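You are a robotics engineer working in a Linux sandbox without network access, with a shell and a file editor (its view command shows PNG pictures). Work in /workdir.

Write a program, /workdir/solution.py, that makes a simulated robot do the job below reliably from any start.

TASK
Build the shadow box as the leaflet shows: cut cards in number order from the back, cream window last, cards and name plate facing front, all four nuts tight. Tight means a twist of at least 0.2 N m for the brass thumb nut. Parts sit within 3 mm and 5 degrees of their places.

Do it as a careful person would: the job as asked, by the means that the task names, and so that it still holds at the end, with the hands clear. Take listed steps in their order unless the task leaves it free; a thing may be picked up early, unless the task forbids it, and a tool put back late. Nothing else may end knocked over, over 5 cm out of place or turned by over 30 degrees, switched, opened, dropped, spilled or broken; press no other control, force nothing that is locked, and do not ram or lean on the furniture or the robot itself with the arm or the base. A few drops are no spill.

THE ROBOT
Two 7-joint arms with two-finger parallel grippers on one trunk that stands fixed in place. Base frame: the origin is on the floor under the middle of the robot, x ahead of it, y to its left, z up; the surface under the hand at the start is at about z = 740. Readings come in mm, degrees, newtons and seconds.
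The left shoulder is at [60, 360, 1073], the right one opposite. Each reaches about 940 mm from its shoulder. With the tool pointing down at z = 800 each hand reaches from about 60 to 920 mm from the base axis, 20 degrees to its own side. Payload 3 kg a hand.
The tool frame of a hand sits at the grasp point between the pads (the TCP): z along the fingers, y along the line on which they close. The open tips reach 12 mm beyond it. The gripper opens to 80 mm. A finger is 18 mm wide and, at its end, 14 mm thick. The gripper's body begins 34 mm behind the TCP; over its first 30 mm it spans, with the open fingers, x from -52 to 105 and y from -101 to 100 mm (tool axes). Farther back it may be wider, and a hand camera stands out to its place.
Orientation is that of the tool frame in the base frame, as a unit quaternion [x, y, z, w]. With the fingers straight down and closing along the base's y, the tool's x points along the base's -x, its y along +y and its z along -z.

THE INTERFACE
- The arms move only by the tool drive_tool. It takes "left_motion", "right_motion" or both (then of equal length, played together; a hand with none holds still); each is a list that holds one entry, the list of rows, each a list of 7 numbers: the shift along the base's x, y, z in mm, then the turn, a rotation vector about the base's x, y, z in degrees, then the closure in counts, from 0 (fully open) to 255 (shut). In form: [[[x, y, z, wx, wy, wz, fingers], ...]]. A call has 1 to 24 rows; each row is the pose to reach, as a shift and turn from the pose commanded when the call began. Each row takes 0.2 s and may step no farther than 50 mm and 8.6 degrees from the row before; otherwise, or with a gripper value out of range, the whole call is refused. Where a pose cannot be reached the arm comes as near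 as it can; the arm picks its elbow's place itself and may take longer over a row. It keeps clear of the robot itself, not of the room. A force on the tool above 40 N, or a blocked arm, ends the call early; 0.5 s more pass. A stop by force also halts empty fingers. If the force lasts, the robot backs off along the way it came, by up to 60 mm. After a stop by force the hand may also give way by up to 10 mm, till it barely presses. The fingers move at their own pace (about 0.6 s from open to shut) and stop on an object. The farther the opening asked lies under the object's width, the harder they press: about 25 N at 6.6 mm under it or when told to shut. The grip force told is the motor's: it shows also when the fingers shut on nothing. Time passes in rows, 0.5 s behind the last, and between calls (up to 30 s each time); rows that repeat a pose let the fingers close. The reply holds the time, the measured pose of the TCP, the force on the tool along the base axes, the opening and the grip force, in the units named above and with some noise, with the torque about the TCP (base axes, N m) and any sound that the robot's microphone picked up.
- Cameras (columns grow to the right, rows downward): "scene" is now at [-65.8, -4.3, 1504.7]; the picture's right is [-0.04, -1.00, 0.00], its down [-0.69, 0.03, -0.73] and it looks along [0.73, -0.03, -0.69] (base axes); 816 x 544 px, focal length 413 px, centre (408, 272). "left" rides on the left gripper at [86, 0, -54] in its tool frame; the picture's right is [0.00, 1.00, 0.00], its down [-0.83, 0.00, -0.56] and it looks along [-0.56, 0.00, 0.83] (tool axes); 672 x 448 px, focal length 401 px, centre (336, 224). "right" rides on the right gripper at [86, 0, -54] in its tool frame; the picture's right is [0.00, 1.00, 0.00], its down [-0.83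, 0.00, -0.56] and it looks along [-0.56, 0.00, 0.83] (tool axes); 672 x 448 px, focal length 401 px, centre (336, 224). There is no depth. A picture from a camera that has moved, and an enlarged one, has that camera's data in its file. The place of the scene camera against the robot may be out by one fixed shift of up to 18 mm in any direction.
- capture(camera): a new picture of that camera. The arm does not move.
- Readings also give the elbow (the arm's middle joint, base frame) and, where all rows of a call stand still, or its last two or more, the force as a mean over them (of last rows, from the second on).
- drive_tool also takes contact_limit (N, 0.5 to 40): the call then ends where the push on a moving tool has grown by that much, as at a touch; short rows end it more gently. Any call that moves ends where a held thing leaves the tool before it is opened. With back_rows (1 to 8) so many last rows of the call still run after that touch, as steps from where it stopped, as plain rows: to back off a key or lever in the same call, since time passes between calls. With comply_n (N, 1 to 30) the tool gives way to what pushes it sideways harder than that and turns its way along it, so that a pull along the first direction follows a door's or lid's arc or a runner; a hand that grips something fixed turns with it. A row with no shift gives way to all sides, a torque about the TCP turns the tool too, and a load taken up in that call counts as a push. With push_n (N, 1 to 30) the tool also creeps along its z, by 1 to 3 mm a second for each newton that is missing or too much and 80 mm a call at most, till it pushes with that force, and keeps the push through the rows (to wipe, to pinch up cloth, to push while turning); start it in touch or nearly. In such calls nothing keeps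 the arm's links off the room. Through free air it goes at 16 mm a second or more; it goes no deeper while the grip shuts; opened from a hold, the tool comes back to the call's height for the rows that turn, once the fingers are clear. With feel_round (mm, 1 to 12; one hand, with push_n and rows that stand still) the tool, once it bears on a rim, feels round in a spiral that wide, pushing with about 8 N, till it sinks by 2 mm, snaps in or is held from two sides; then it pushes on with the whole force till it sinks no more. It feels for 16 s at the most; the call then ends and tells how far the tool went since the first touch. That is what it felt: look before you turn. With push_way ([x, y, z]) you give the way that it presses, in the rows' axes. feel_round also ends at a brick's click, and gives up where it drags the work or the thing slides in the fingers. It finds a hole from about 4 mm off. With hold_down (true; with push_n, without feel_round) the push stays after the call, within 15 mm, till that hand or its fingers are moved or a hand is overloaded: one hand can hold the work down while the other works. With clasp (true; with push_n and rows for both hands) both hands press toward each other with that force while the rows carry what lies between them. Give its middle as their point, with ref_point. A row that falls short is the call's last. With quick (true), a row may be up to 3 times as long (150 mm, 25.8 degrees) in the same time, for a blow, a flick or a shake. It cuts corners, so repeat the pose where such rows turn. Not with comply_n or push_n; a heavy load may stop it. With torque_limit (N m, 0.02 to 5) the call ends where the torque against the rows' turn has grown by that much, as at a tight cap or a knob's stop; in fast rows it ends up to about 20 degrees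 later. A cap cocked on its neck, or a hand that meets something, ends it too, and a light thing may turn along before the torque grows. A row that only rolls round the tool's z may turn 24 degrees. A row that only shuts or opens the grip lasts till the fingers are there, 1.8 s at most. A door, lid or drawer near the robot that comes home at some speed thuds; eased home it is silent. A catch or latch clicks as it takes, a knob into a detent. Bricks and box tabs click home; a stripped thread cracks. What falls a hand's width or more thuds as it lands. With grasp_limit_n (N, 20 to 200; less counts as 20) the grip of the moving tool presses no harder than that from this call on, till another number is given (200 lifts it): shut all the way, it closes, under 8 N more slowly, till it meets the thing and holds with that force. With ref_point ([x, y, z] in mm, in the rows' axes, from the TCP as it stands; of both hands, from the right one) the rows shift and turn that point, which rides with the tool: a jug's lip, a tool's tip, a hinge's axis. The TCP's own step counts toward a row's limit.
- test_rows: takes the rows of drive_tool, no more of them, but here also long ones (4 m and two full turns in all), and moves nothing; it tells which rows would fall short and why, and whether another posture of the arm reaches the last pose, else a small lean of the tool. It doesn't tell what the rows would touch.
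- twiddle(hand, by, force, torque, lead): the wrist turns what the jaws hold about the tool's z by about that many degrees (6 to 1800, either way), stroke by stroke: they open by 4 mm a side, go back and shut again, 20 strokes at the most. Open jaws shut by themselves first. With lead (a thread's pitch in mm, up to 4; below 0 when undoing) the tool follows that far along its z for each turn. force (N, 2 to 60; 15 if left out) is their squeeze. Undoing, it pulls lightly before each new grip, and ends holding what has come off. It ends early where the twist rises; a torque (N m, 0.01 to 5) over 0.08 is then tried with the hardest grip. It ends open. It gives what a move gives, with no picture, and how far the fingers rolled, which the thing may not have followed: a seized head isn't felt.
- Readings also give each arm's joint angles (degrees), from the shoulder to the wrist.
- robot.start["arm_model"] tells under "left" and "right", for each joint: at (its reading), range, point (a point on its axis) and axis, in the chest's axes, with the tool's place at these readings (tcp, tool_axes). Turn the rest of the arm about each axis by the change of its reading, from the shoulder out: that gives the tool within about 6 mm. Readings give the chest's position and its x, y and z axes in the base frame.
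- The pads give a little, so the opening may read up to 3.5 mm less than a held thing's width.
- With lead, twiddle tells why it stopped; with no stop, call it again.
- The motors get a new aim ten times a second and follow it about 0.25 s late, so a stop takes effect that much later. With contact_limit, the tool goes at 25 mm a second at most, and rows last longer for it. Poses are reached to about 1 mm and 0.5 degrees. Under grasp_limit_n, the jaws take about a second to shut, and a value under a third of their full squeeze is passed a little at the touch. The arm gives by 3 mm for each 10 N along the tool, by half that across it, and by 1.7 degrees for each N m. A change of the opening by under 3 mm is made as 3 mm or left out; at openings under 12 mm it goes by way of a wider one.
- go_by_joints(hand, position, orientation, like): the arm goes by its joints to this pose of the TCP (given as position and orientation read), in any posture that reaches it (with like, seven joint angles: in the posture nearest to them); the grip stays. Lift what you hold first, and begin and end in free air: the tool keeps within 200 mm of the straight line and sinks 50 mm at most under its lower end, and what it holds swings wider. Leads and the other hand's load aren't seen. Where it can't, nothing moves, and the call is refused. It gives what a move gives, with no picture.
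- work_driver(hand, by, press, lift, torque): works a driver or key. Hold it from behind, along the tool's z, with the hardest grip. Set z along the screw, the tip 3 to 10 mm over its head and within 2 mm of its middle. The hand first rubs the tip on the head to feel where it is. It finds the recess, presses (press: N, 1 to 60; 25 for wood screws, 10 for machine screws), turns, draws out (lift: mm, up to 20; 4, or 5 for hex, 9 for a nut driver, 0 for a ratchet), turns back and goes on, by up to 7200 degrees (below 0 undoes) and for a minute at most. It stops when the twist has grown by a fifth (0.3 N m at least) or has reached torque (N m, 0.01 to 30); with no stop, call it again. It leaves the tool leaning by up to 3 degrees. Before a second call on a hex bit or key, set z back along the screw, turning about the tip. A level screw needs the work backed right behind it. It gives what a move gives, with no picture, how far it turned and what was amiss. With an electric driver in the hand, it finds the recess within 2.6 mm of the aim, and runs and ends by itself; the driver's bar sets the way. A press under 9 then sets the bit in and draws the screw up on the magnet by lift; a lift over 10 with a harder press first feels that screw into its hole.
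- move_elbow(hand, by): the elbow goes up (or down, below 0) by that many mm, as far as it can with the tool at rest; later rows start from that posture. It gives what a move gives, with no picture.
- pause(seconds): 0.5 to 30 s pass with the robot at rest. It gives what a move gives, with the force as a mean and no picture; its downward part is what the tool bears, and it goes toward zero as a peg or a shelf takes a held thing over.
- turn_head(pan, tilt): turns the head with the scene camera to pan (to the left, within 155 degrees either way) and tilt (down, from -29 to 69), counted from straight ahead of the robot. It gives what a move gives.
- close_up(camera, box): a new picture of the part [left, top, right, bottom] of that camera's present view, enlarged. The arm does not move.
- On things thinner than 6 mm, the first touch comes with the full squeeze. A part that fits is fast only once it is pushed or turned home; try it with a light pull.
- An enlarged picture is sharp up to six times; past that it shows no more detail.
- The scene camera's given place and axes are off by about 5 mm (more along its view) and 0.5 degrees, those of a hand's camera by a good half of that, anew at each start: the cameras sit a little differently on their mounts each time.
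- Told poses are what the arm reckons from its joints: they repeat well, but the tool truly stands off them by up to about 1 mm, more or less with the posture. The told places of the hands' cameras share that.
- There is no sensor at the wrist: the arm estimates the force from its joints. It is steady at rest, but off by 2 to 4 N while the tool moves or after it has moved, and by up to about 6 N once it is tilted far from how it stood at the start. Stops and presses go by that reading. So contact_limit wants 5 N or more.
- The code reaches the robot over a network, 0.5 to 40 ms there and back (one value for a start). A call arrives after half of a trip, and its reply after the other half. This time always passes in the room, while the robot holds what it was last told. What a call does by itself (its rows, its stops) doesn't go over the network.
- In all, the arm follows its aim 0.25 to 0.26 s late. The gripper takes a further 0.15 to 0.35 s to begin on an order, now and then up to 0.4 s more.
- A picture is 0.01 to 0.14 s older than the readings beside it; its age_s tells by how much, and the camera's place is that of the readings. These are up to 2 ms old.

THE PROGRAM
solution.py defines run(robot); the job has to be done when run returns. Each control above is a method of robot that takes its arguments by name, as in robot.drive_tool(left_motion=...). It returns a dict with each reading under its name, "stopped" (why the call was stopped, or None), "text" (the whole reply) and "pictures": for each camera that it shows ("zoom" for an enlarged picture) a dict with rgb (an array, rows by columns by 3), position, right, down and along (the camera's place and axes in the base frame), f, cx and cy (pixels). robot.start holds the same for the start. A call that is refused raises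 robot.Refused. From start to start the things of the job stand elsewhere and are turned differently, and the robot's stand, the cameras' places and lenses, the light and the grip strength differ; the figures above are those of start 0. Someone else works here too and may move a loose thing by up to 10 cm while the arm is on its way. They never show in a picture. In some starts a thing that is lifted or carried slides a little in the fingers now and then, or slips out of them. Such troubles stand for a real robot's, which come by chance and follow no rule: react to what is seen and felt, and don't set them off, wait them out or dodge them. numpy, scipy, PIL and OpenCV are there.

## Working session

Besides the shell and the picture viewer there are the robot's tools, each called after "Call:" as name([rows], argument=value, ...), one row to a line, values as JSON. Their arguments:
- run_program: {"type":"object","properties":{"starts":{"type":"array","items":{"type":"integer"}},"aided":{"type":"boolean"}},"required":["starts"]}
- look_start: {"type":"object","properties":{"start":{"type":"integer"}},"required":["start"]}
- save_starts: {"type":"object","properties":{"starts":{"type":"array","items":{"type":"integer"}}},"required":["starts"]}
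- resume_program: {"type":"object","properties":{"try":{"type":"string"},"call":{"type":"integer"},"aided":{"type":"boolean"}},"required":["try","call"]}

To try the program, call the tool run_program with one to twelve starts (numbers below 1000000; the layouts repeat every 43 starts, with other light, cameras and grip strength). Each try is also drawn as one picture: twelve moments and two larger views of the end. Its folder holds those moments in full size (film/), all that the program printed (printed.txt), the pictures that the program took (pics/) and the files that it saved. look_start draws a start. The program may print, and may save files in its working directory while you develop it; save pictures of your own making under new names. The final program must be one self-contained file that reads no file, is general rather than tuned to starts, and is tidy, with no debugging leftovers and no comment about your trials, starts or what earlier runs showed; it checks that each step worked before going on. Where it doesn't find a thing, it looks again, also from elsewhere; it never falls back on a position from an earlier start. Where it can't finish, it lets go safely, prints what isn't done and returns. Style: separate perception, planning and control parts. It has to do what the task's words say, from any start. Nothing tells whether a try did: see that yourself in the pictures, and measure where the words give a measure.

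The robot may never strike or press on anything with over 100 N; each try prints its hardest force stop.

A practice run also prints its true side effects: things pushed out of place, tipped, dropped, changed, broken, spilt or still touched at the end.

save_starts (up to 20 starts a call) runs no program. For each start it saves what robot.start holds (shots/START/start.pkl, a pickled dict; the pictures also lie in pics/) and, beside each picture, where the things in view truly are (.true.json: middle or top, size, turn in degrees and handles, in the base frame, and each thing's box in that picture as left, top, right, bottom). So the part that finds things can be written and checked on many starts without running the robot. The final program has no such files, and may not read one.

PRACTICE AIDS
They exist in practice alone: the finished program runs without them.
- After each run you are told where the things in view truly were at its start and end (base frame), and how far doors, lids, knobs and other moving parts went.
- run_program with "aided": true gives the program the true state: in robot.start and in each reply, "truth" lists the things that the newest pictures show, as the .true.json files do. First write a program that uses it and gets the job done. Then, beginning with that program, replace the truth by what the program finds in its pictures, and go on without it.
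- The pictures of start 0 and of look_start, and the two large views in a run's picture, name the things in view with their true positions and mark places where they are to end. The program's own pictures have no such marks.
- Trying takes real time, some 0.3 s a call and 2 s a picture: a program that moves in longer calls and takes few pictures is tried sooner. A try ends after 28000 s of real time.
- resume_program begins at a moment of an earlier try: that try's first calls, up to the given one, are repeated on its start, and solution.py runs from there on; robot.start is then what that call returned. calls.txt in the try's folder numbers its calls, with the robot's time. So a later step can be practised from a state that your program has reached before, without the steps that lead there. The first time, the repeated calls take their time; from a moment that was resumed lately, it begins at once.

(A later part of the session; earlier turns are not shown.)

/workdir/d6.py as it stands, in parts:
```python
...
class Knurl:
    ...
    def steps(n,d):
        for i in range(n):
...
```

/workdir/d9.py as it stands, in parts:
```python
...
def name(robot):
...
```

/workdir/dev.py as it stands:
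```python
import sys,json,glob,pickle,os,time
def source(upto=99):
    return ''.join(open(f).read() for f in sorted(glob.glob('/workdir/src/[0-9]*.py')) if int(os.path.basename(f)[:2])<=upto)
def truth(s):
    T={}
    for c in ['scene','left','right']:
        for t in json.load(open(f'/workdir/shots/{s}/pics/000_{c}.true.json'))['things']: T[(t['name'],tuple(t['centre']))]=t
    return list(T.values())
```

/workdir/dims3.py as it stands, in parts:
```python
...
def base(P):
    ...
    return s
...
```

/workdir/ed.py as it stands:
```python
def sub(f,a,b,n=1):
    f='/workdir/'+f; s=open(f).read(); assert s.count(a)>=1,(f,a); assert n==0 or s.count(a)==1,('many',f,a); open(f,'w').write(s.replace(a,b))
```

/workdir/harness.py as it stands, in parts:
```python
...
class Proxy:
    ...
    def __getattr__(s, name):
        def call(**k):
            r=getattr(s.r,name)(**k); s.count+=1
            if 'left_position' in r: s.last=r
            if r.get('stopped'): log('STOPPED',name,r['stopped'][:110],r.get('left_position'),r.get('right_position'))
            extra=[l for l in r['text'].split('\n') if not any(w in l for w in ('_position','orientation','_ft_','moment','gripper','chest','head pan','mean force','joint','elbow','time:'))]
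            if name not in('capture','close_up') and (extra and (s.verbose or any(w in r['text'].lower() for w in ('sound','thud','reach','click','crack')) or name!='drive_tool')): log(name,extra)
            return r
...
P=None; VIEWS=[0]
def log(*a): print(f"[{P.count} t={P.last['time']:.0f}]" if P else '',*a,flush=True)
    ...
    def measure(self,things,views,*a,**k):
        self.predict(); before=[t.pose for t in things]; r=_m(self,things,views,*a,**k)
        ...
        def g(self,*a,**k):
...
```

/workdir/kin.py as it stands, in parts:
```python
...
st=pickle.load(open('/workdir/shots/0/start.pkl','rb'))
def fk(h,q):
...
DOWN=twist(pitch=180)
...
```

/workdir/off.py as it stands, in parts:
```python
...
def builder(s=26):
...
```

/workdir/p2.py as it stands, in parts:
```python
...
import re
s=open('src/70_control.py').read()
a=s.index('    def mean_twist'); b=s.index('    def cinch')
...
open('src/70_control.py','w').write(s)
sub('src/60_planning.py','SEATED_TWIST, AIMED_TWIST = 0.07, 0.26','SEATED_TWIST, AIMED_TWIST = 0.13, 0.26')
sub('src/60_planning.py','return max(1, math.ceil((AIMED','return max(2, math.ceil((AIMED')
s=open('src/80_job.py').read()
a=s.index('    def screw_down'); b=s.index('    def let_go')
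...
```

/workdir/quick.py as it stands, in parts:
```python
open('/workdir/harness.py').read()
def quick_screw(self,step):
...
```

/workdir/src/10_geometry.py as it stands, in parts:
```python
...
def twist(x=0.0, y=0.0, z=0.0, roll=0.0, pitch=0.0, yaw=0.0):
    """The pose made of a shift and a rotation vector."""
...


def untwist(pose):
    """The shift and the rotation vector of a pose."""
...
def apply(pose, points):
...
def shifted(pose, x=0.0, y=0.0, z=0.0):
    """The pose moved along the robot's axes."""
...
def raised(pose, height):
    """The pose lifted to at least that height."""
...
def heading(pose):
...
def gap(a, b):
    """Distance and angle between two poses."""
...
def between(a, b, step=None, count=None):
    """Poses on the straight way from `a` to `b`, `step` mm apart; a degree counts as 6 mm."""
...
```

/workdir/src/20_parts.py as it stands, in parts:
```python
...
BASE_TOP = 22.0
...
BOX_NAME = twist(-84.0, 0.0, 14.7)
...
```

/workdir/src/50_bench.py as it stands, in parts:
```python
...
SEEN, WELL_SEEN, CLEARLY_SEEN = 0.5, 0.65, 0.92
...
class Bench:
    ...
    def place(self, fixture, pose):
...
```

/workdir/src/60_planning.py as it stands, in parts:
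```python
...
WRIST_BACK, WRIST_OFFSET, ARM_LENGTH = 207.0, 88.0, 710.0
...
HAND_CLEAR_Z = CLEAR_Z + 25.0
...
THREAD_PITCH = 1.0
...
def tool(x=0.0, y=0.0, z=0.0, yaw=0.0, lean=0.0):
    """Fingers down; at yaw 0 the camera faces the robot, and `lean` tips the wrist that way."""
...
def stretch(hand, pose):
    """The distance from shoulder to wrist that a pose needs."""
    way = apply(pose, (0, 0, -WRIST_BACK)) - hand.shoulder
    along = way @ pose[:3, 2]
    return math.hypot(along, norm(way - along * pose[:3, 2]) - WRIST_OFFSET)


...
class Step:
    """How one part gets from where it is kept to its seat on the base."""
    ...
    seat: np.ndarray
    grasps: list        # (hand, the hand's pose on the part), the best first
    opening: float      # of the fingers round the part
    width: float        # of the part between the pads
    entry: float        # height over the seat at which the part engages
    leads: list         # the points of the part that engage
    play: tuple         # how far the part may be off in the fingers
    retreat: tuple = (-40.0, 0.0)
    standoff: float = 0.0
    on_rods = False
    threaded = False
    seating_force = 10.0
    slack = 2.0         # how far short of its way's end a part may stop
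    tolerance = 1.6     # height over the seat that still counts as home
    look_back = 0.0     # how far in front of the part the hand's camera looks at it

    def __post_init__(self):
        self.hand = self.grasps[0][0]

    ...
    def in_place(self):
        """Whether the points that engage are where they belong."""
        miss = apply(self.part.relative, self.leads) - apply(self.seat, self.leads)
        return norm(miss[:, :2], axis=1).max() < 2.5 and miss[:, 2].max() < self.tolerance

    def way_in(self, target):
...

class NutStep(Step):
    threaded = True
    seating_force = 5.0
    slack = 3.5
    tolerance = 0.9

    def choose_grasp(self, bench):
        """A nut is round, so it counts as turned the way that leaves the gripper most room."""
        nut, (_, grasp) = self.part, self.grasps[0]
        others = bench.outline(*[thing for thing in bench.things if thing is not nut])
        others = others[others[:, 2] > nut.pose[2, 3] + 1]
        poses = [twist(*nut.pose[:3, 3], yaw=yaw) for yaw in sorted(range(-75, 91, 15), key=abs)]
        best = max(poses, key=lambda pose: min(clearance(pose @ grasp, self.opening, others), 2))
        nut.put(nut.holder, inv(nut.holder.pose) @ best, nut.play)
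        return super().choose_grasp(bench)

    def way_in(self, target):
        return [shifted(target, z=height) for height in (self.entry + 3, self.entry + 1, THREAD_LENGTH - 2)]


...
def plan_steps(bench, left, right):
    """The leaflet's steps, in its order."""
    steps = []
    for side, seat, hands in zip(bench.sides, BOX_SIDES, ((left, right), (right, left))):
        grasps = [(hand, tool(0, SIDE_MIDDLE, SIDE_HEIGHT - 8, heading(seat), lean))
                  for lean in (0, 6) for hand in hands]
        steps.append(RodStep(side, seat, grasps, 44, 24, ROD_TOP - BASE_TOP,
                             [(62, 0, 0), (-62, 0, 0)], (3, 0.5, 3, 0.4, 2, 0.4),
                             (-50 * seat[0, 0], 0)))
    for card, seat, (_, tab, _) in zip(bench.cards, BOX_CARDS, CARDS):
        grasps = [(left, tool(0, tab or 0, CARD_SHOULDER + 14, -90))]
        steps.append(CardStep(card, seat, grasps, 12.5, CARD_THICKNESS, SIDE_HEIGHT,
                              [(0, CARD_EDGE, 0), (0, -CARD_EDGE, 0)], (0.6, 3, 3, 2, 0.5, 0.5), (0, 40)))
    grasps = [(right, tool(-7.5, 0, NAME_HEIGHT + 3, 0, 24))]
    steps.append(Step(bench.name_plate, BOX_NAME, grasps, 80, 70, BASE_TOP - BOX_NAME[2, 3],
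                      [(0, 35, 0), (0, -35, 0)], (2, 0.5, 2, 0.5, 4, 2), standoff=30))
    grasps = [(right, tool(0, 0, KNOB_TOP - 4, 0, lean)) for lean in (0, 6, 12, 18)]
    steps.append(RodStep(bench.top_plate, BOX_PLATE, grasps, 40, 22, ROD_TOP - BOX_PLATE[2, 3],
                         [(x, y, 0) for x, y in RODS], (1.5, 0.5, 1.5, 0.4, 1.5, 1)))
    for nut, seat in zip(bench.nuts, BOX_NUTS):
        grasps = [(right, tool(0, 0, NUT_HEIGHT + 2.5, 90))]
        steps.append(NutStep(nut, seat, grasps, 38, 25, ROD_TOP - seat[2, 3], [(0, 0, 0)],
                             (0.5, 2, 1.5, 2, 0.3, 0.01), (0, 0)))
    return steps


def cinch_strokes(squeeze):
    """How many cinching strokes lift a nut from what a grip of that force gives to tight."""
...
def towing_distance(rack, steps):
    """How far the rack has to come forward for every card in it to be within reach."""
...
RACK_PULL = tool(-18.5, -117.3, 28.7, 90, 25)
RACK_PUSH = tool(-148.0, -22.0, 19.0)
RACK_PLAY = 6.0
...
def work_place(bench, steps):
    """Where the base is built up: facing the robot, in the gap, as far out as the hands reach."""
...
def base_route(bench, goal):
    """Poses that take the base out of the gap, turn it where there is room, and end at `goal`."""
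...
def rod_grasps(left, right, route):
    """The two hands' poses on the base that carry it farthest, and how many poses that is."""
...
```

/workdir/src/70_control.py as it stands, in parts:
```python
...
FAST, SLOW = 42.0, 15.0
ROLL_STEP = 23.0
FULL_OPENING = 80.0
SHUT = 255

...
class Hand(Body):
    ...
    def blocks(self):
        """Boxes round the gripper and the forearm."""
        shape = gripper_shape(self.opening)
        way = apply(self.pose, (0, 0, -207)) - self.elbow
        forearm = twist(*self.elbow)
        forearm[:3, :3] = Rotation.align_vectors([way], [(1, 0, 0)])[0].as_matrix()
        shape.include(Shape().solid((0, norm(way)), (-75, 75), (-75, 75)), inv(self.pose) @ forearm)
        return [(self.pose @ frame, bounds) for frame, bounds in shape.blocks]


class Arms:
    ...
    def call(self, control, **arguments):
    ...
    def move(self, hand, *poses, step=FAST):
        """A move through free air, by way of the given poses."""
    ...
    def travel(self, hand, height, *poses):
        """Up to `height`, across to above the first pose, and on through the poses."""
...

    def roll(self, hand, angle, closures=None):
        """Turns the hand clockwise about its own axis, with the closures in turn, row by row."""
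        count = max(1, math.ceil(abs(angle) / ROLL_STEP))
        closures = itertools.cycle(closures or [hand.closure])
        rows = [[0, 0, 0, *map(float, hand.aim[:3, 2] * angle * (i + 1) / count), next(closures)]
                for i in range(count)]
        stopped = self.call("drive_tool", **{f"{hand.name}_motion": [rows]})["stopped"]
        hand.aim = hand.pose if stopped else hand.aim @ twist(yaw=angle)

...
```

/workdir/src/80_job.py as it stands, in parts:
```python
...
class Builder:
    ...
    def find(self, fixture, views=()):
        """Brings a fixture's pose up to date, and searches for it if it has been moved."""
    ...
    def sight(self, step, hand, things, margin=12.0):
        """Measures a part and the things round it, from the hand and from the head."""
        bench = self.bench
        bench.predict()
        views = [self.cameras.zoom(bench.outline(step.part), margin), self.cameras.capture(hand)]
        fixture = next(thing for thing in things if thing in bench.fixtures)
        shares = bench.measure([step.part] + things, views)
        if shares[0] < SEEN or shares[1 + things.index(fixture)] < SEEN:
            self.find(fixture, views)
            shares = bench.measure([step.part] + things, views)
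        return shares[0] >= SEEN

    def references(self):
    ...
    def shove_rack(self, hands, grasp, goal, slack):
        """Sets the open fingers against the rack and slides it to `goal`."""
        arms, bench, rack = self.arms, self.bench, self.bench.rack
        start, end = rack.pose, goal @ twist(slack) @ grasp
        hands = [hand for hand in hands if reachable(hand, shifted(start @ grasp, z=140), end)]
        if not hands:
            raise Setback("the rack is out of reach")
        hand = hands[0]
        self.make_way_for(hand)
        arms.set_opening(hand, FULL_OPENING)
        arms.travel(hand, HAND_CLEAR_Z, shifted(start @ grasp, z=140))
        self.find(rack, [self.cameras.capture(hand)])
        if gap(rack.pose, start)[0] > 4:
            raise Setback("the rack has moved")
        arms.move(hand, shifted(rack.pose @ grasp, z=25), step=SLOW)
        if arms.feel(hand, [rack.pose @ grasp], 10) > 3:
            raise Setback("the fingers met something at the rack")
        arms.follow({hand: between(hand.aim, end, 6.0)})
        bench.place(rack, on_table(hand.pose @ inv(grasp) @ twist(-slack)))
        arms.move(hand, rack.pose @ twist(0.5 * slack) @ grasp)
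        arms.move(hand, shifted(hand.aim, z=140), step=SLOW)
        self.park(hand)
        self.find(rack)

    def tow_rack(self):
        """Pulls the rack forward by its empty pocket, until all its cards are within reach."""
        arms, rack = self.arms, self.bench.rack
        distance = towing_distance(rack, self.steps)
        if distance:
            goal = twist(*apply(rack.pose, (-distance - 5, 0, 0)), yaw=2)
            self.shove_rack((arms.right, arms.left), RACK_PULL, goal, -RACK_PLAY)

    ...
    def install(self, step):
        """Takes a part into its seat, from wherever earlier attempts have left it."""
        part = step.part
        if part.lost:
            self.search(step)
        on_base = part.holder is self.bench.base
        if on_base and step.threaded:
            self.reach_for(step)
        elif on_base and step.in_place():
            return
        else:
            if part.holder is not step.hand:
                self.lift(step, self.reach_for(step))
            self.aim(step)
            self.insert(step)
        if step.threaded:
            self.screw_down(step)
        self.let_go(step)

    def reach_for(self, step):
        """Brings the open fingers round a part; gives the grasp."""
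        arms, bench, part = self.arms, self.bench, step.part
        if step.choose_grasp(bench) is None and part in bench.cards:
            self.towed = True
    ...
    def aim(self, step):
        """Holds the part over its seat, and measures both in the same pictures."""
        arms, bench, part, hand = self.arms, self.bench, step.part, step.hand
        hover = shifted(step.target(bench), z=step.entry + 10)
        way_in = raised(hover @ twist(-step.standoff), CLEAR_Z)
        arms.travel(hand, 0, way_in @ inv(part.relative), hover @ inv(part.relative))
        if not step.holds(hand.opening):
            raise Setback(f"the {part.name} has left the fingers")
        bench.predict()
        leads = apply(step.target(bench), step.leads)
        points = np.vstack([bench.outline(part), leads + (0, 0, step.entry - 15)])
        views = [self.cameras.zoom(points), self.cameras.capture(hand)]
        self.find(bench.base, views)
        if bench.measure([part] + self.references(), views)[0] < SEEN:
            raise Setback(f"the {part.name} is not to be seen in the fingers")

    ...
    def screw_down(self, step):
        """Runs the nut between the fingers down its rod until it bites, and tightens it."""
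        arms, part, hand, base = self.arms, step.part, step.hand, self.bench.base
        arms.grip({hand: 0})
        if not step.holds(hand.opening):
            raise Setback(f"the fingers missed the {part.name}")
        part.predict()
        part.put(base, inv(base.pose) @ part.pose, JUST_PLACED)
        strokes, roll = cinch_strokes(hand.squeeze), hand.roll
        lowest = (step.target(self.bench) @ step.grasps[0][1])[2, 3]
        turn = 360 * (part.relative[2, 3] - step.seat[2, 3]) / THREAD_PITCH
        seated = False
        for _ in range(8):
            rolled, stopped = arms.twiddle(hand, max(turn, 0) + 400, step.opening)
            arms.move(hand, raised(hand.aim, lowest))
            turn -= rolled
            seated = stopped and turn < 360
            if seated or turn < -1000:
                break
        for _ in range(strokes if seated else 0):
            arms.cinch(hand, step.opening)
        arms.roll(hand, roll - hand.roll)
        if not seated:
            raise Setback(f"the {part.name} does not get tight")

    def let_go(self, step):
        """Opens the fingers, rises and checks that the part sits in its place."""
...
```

View /tmp/a.png

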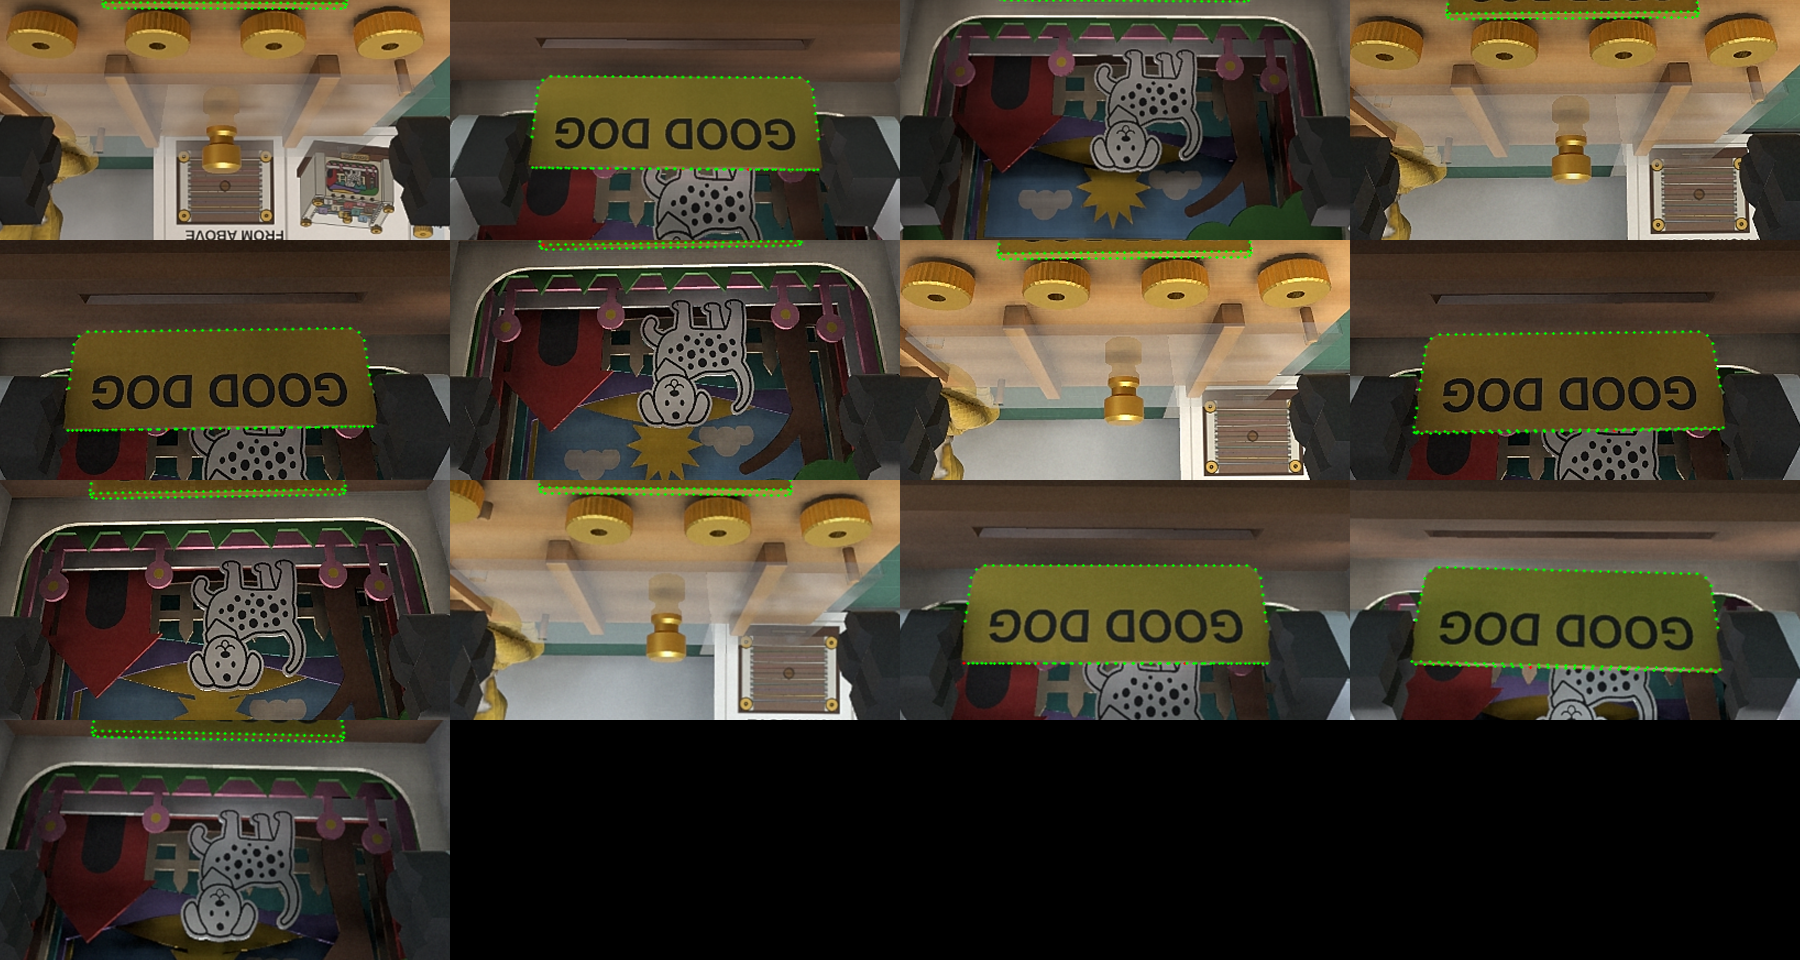

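```bash
cd /workdir; cat > t4.py <<'EOF'
from off import *
import kin
from dev import truth as T
def j(h,P,q=None):
    m=kin.st['arm_model'][h]; r=np.array(m['range'],float); r[6]=(-400,400)
    sh=np.array([60,360 if h=='left' else -360]); w=apply(P,(0,0,-207)); pl=math.degrees(math.atan2(w[1]-sh[1],w[0]-sh[0]))
    yaw=heading(P@DOWN)
    q0=np.array([pl*0.7,20,pl*0.3,110,0,55,(pl-yaw+225)%360-225.]) if q is None else q
    def f(x):
        e=untwist(inv(P)@kin.fk(h,x)[0]); return np.r_[e[:3],e[3:]*3,(x[2]-pl*0.4)*.05]
    s=kin.least_squares(f,q0,bounds=(r[:,0],r[:,1]),max_nfev=30); return s.x
def layout(s):
    b=builder(s); B=b.bench; t={x['name']:x for x in T(s)}
    ba=t['shadow box base']; yaw=ba['yaw']+90; 
    B.place(B.base,twist(*ba['centre'][:2],740,yaw=yaw)@twist(8))
    tp=t['clear top plate']; B.place(B.tray,twist(*tp['centre'][:2],740,yaw=tp['yaw']+90))
    c=t['purple cut card']; B.place(B.rack,twist(*c['centre'][:2],740,yaw=c['yaw']+90))
    return b
if __name__=='__main__':
  for s in range(40):
    try: b=layout(s)
    except KeyError as e: print(s,'missing',e); continue
    B=b.bench; out=f'{s} base {untwist(B.base.pose)[[0,1,5]].round()} '
    for k in range(6):
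        goal=work_place(B,b.steps); d,a=gap(B.base.pose,goal)
        if d<10 and a<3: break
        route=[B.base.pose]+base_route(B,goal); g,n=rod_grasps(*b.arms.hands,route)
        for h,gr in g.items():
            q=[j(h.name,p@gr) for p in (route[0],route[n//2],route[n-1])]
            out+=f'{h.name[0]}{[int(x[6]) for x in q]}/{int(min(x[5] for x in q))} '
        out+='| '; B.place(B.base,route[n-1])
    print(out,untwist(goal)[:2].round(),towing_distance(B.rack,b.steps),flush=True)
EOF
time python3 t4.py
```

```text
0 base [724.  14. -80.] l[-76, -83, -41]/9 r[-87, -80, -106]/23 | l[245, -79, -47]/13 r[-48, -94, -111]/11 |  [538.  10.] 0
1 base [ 662. -136.   -8.] l[278, 279, 283]/34 r[-88, -94, -100]/31 |  [ 488. -140.] 0
2 base [727.   9.  -2.] l[273, 271, 270]/34 r[-76, -78, -80]/31 |  [532.   7.] 0
3 base [768. -83.   1.] l[-78, -80, 282]/23 r[-90, -93, -97]/23 |  [493. -90.] 55
4 base [610. -82.  96.] l[-71, -68, 259]/19 r[-97, -95, -55]/7 | l[-36, 268, 247]/10 r[-119, -89, -59]/10 |  [488. -90.] 0
5 base [737. -10.  95.] l[-79, -80, 252]/25 r[-84, -85, -43]/9 | l[-50, 266, 243]/13 r[-112, -84, -47]/9 |  [498. -40.] 50
6 base [ 685. -104.    1.] l[-76, -79, 279]/32 r[-90, -92, -94]/29 |  [488. -90.] 0
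7 base [ 673. -192.    5.] l[-62, -62, 288]/36 r[-102, -104, -106]/32 |  [ 488. -190.] 0
8 base [ 735. -147.    6.] l[-27, -28, -48]/22 r[-127, -128, -128]/42 |  [ 483. -140.] 15
9 base [ 732. -104.   92.] l[-70, -72, 261]/28 r[-92, -98, -67]/10 | l[-33, 275, 251]/14 r[-123, -98, -69]/11 |  [ 479. -138.] 15
10 base [705. -41. 174.] l[-53, -68, 226]/19 r[-110, -104, 15]/5 | l[0, -82, 243]/8 r[-127, -94, -47]/9 |  [498. -40.] 50
11 base [ 771. -103.    2.] l[-76, -79, 282]/23 r[-93, -95, -97]/23 |  [493. -90.] 55
12 base [ 705. -117.  -86.] l[-67, -74, -31]/14 r[-96, -95, -118]/24 | l[252, -72, -29]/12 r[-70, -104, -123]/13 |  [493. -90.] 5
13 base [642. -73.  77.] l[-32, -36, 247]/10 r[-123, -119, -59]/10 |  [488. -90.] 0
14 base [665. -77.  83.] l[-22, -35, 247]/12 r[-127, -120, -59]/10 |  [487. -89.] 5
15 base [631. -87. 174.] l[-48, -72, 230]/22 r[-116, -104, -2]/3 | l[7, -77, 247]/10 r[-132, -101, -59]/10 |  [493. -90.] 5
16 base [677. -83.   9.] l[-71, -77, 279]/32 r[-95, -94, -94]/29 |  [488. -90.] 0
17 base [ 769. -134.    9.] l[-66, -68, 287]/24 r[-102, -103, -103]/24 |  [ 483. -140.] 65
18 base [749.   4. -72.] l[-65, -80, -44]/11 r[-96, -83, -106]/25 | l[245, -84, -45]/10 r[-48, -91, -112]/12 |  [503.  10.] 95
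19 base [715.   4.  -7.] l[269, 269, 270]/34 r[-72, -76, -80]/32 |  [538.  10.] 0
20 base [ 707. -139.   -8.] l[-47, -39, -53]/23 r[-117, -123, -128]/42 |  [ 483. -140.] 15
21 base [589.   4. 170.] l[-63, -76, 224]/16 r[-104, -95, 38]/6 | l[18, 270, 239]/4 r[-121, -84, -33]/8 |  [488.  10.] 0
22 base [785.  13.  -2.] l[270, 269, 272]/22 r[-76, -79, -81]/21 |  [503.  10.] 45
23 base [ 659. -127.  106.] l[-47, -84, 263]/28 r[-110, -104, -65]/9 | l[-31, 272, 251]/12 r[-124, -96, -69]/12 |  [ 488. -140.] 0
24 base [644. -35. 178.] l[-48, -72, 226]/19 r[-114, -101, 17]/5 | l[4, 273, 243]/7 r[-127, -91, -47]/11 |  [538. -40.] 0
25 base [ 610. -192. -106.] l[272, 300, -2]/16 r[-87, -102, -129]/22 | l[261, -41, -2]/15 r[-86, -119, -133]/16 |  [ 488. -190.] 0
26 base [ 665. -212.  -81.] l[-56, -58, -2]/16 r[-113, -109, -129]/26 | l[261, -41, -2]/15 r[-86, -119, -133]/16 |  [ 488. -190.] 0
27 base [ 627. -101.   90.] l[-5, -36, 247]/10 r[-134, -119, -59]/10 |  [488. -90.] 0
28 base [ 701. -143.  -10.] l[-49, -40, -18]/13 r[-117, -123, -128]/42 |  [ 478. -140.] 70
29 base [675. -22.  78.] l[-37, -49, 243]/12 r[-119, -113, -47]/11 |  [538. -40.] 0
30 base [709. -53.  98.] l[-69, -77, 254]/24 r[-93, -90, -47]/8 | l[-47, 264, 244]/12 r[-114, -83, -50]/11 |  [537. -53.] 0
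31 base [ 765. -200.   -2.] l[-29, -30, -51]/27 r[-124, -130, -133]/42 |  [ 468. -190.] 80
32 base [731. -24.  -1.] l[277, 274, 274]/35 r[-80, -83, -86]/32 |  [538. -40.] 0
33 base [ 693. -140. -175.] l[-65, -72, 33]/17 r[-102, -103, -139]/25 | l[-60, -18, 28]/13 r[-113, -128, -141]/32 | l[239, 279, -18]/13 r[-43, -102, -128]/5 |  [ 478. -140.] 70
34 base [ 668. -116. -103.] l[269, 281, -31]/14 r[-78, -91, -118]/21 | l[252, -72, -29]/12 r[-70, -104, -123]/13 |  [493. -90.] 5
35 base [ 655. -136.   11.] l[-65, -67, 283]/34 r[-102, -101, -100]/31 |  [ 488. -140.] 0
36 base [708. -38. -10.] l[270, 271, 274]/35 r[-74, -81, -86]/32 |  [538. -40.] 0
37 base [720.  29.  88.] l[269, 272, 249]/24 r[-71, -75, -27]/8 | l[-56, 258, 239]/12 r[-107, -72, -34]/11 |  [538.  10.] 0
38 base [ 705.  -91. -171.] l[257, 259, 24]/11 r[-65, -80, -136]/17 | l[235, 274, -29]/12 r[-27, -95, -123]/4 |  [493. -90.] 5
39 base [ 637. -160.  -89.] l[-65, -73, -46]/24 r[-94, -96, -113]/33 | l[256, -67, -48]/24 r[-78, -110, -128]/15 |  [ 483. -140.] 15
real	0m19.678s
user	0m19.296s
sys	0m0.175s
```

```bash
cd /workdir; cat > p4.py <<'EOF'
from ed import sub
sub('src/60_planning.py','''    standoff: float = 0.0
    on_rods = False
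''','''    standoff = 0.0      # how far in front of its seat the part comes down
    low_elbow = False
    on_rods = False
''')
sub('src/60_planning.py','''        return norm(miss[:, :2], axis=1).max() < 2.5 and miss[:, 2].max() < self.tolerance
''','''        return (norm(miss[:, :2], axis=1).max() < 2.5 and miss[:, 2].max() < self.tolerance
                and gap(self.part.relative, self.seat)[1] < 4)
''')
sub('src/60_planning.py','''"""Whether the points that engage are where they belong."""''','''"""Whether the part stands straight, with the points that engage where they belong."""''')
sub('src/60_planning.py','''class NutStep(Step):''','''class NameStep(Step):
    """The hand leans back from the box, which the wrist allows only with the elbow low."""

    standoff = 30.0
    low_elbow = True
    tolerance = 2.4


class NutStep(Step):''')
sub('src/60_planning.py','''    steps.append(Step(bench.name_plate, BOX_NAME, grasps, 80, 70, BASE_TOP - BOX_NAME[2, 3],
                      [(0, 35, 0), (0, -35, 0)], (2, 0.5, 2, 0.5, 4, 2), standoff=30))''','''    steps.append(NameStep(bench.name_plate, BOX_NAME, grasps, 80, 70, BASE_TOP - BOX_NAME[2, 3],
                          [(0, 35, 0), (0, -35, 0)], (2, 0.5, 2, 0.5, 5, 2)))''')
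sub('src/60_planning.py','RACK_PUSH = tool(-148.0, -22.0, 19.0)','RACK_PUSH = tool(-149.0, -22.0, 27.0, 0, 24)')
sub('src/70_control.py','''    def roll(self, hand''','''    def set_elbow(self, hand, height):
        """Swings the elbow toward that height over the wrist."""
        rise = apply(hand.pose, (0, 0, -WRIST_BACK))[2] + height - hand.elbow[2]
        if abs(rise) > 20:
            self.call("move_elbow", hand=hand.name, by=float(rise))
            hand.aim = hand.pose

    def roll(self, hand''')
sub('src/70_control.py','(0, 0, -207)','(0, 0, -WRIST_BACK)')
sub('src/70_control.py','ROLL_STEP = 23.0\n','ROLL_STEP = 23.0\nLOW_ELBOW, HIGH_ELBOW = 40.0, 280.0\n')
sub('src/80_job.py','''        arms.travel(hand, 0, way_in @ inv(part.relative), hover @ inv(part.relative))
''','''        poses = [pose @ inv(part.relative) for pose in (way_in, hover)]
        if step.low_elbow:
            arms.travel(hand, 0, poses.pop(0))
            arms.set_elbow(hand, LOW_ELBOW)
            arms.move(hand, poses[0], step=SLOW)
        arms.travel(hand, 0, *poses)
''')
sub('src/80_job.py','''        self.let_go(step)

''','''        self.let_go(step)
        if step.low_elbow:
            self.arms.move(step.hand, raised(step.hand.aim, HAND_CLEAR_Z), step=SLOW)
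            self.arms.set_elbow(step.hand, HIGH_ELBOW)

''')
sub('src/80_job.py','''        fixture = next(thing for thing in things if thing in bench.fixtures)
        shares = bench.measure([step.part] + things, views)
        if shares[0] < SEEN or shares[1 + things.index(fixture)] < SEEN:
            self.find(fixture, views)
            shares = bench.measure([step.part] + things, views)
        return shares[0] >= SEEN
''','''        self.find(next(thing for thing in things if thing in bench.fixtures), views)
        return bench.measure([step.part] + things, views)[0] >= SEEN
''')
sub('src/80_job.py','between(hand.aim, end, 6.0)','between(hand.aim, end, 3.0)')
sub('src/80_job.py','(-distance - 5, 0, 0)','(-distance - 12, 0, 0)')
sub('src/80_job.py','''        strokes, roll = cinch_strokes(hand.squeeze), hand.roll
        lowest =''','''        strokes, roll, start = cinch_strokes(hand.squeeze), hand.roll, hand.pose
        lowest =''')
sub('src/80_job.py','''            arms.move(hand, raised(hand.aim, lowest))
            turn -= rolled
''','''            turn -= rolled
            level = lowest + max(turn, 0) / 360 * THREAD_PITCH
            arms.move(hand, shifted(hand.aim, z=level - hand.aim[2, 3]))
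''')
sub('src/80_job.py','''        arms.roll(hand, roll - hand.roll)
        if not seated:''','''        arms.roll(hand, roll - hand.roll)
        self.bench.place(base, shifted(base.pose, *(hand.pose - start)[:2, 3]))
        if not seated:''')
sub('harness.py','''            if r.get('stopped'):''','''            for h in ('left','right'):
                q=r.get(h+'_joint angles')
                if q and name in('drive_tool','move_elbow') and (h+'_motion' in k or k.get('hand')==h) and (name=='move_elbow' or q[6]>110 or q[6]<-200 or q[5]<12 or abs(q[4])>150): log('POSTURE',name,h,q,r[h+'_elbow'],r[h+'_position'])
            if r.get('stopped'):''')
EOF
python3 p4.py; cat quick.py; python3 build.py quick.py
```

```text
open('/workdir/harness.py').read()
def quick_screw(self,step):
    self.arms.twiddle(step.hand,150,step.opening); step.tolerance=7.0
    step.part.predict(); step.seat=shifted(step.seat,z=5.3)
Builder.screw_down=quick_screw
def run(robot):
    b=begin(robot)
    try: b.build(); log('BUILT')
    except Setback as s:
        log('GAVE UP',s); P.capture(camera='scene')
        try: b.give_up()
        except Exception: traceback.print_exc(file=sys.stdout)
    except Exception: traceback.print_exc(file=sys.stdout)
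```

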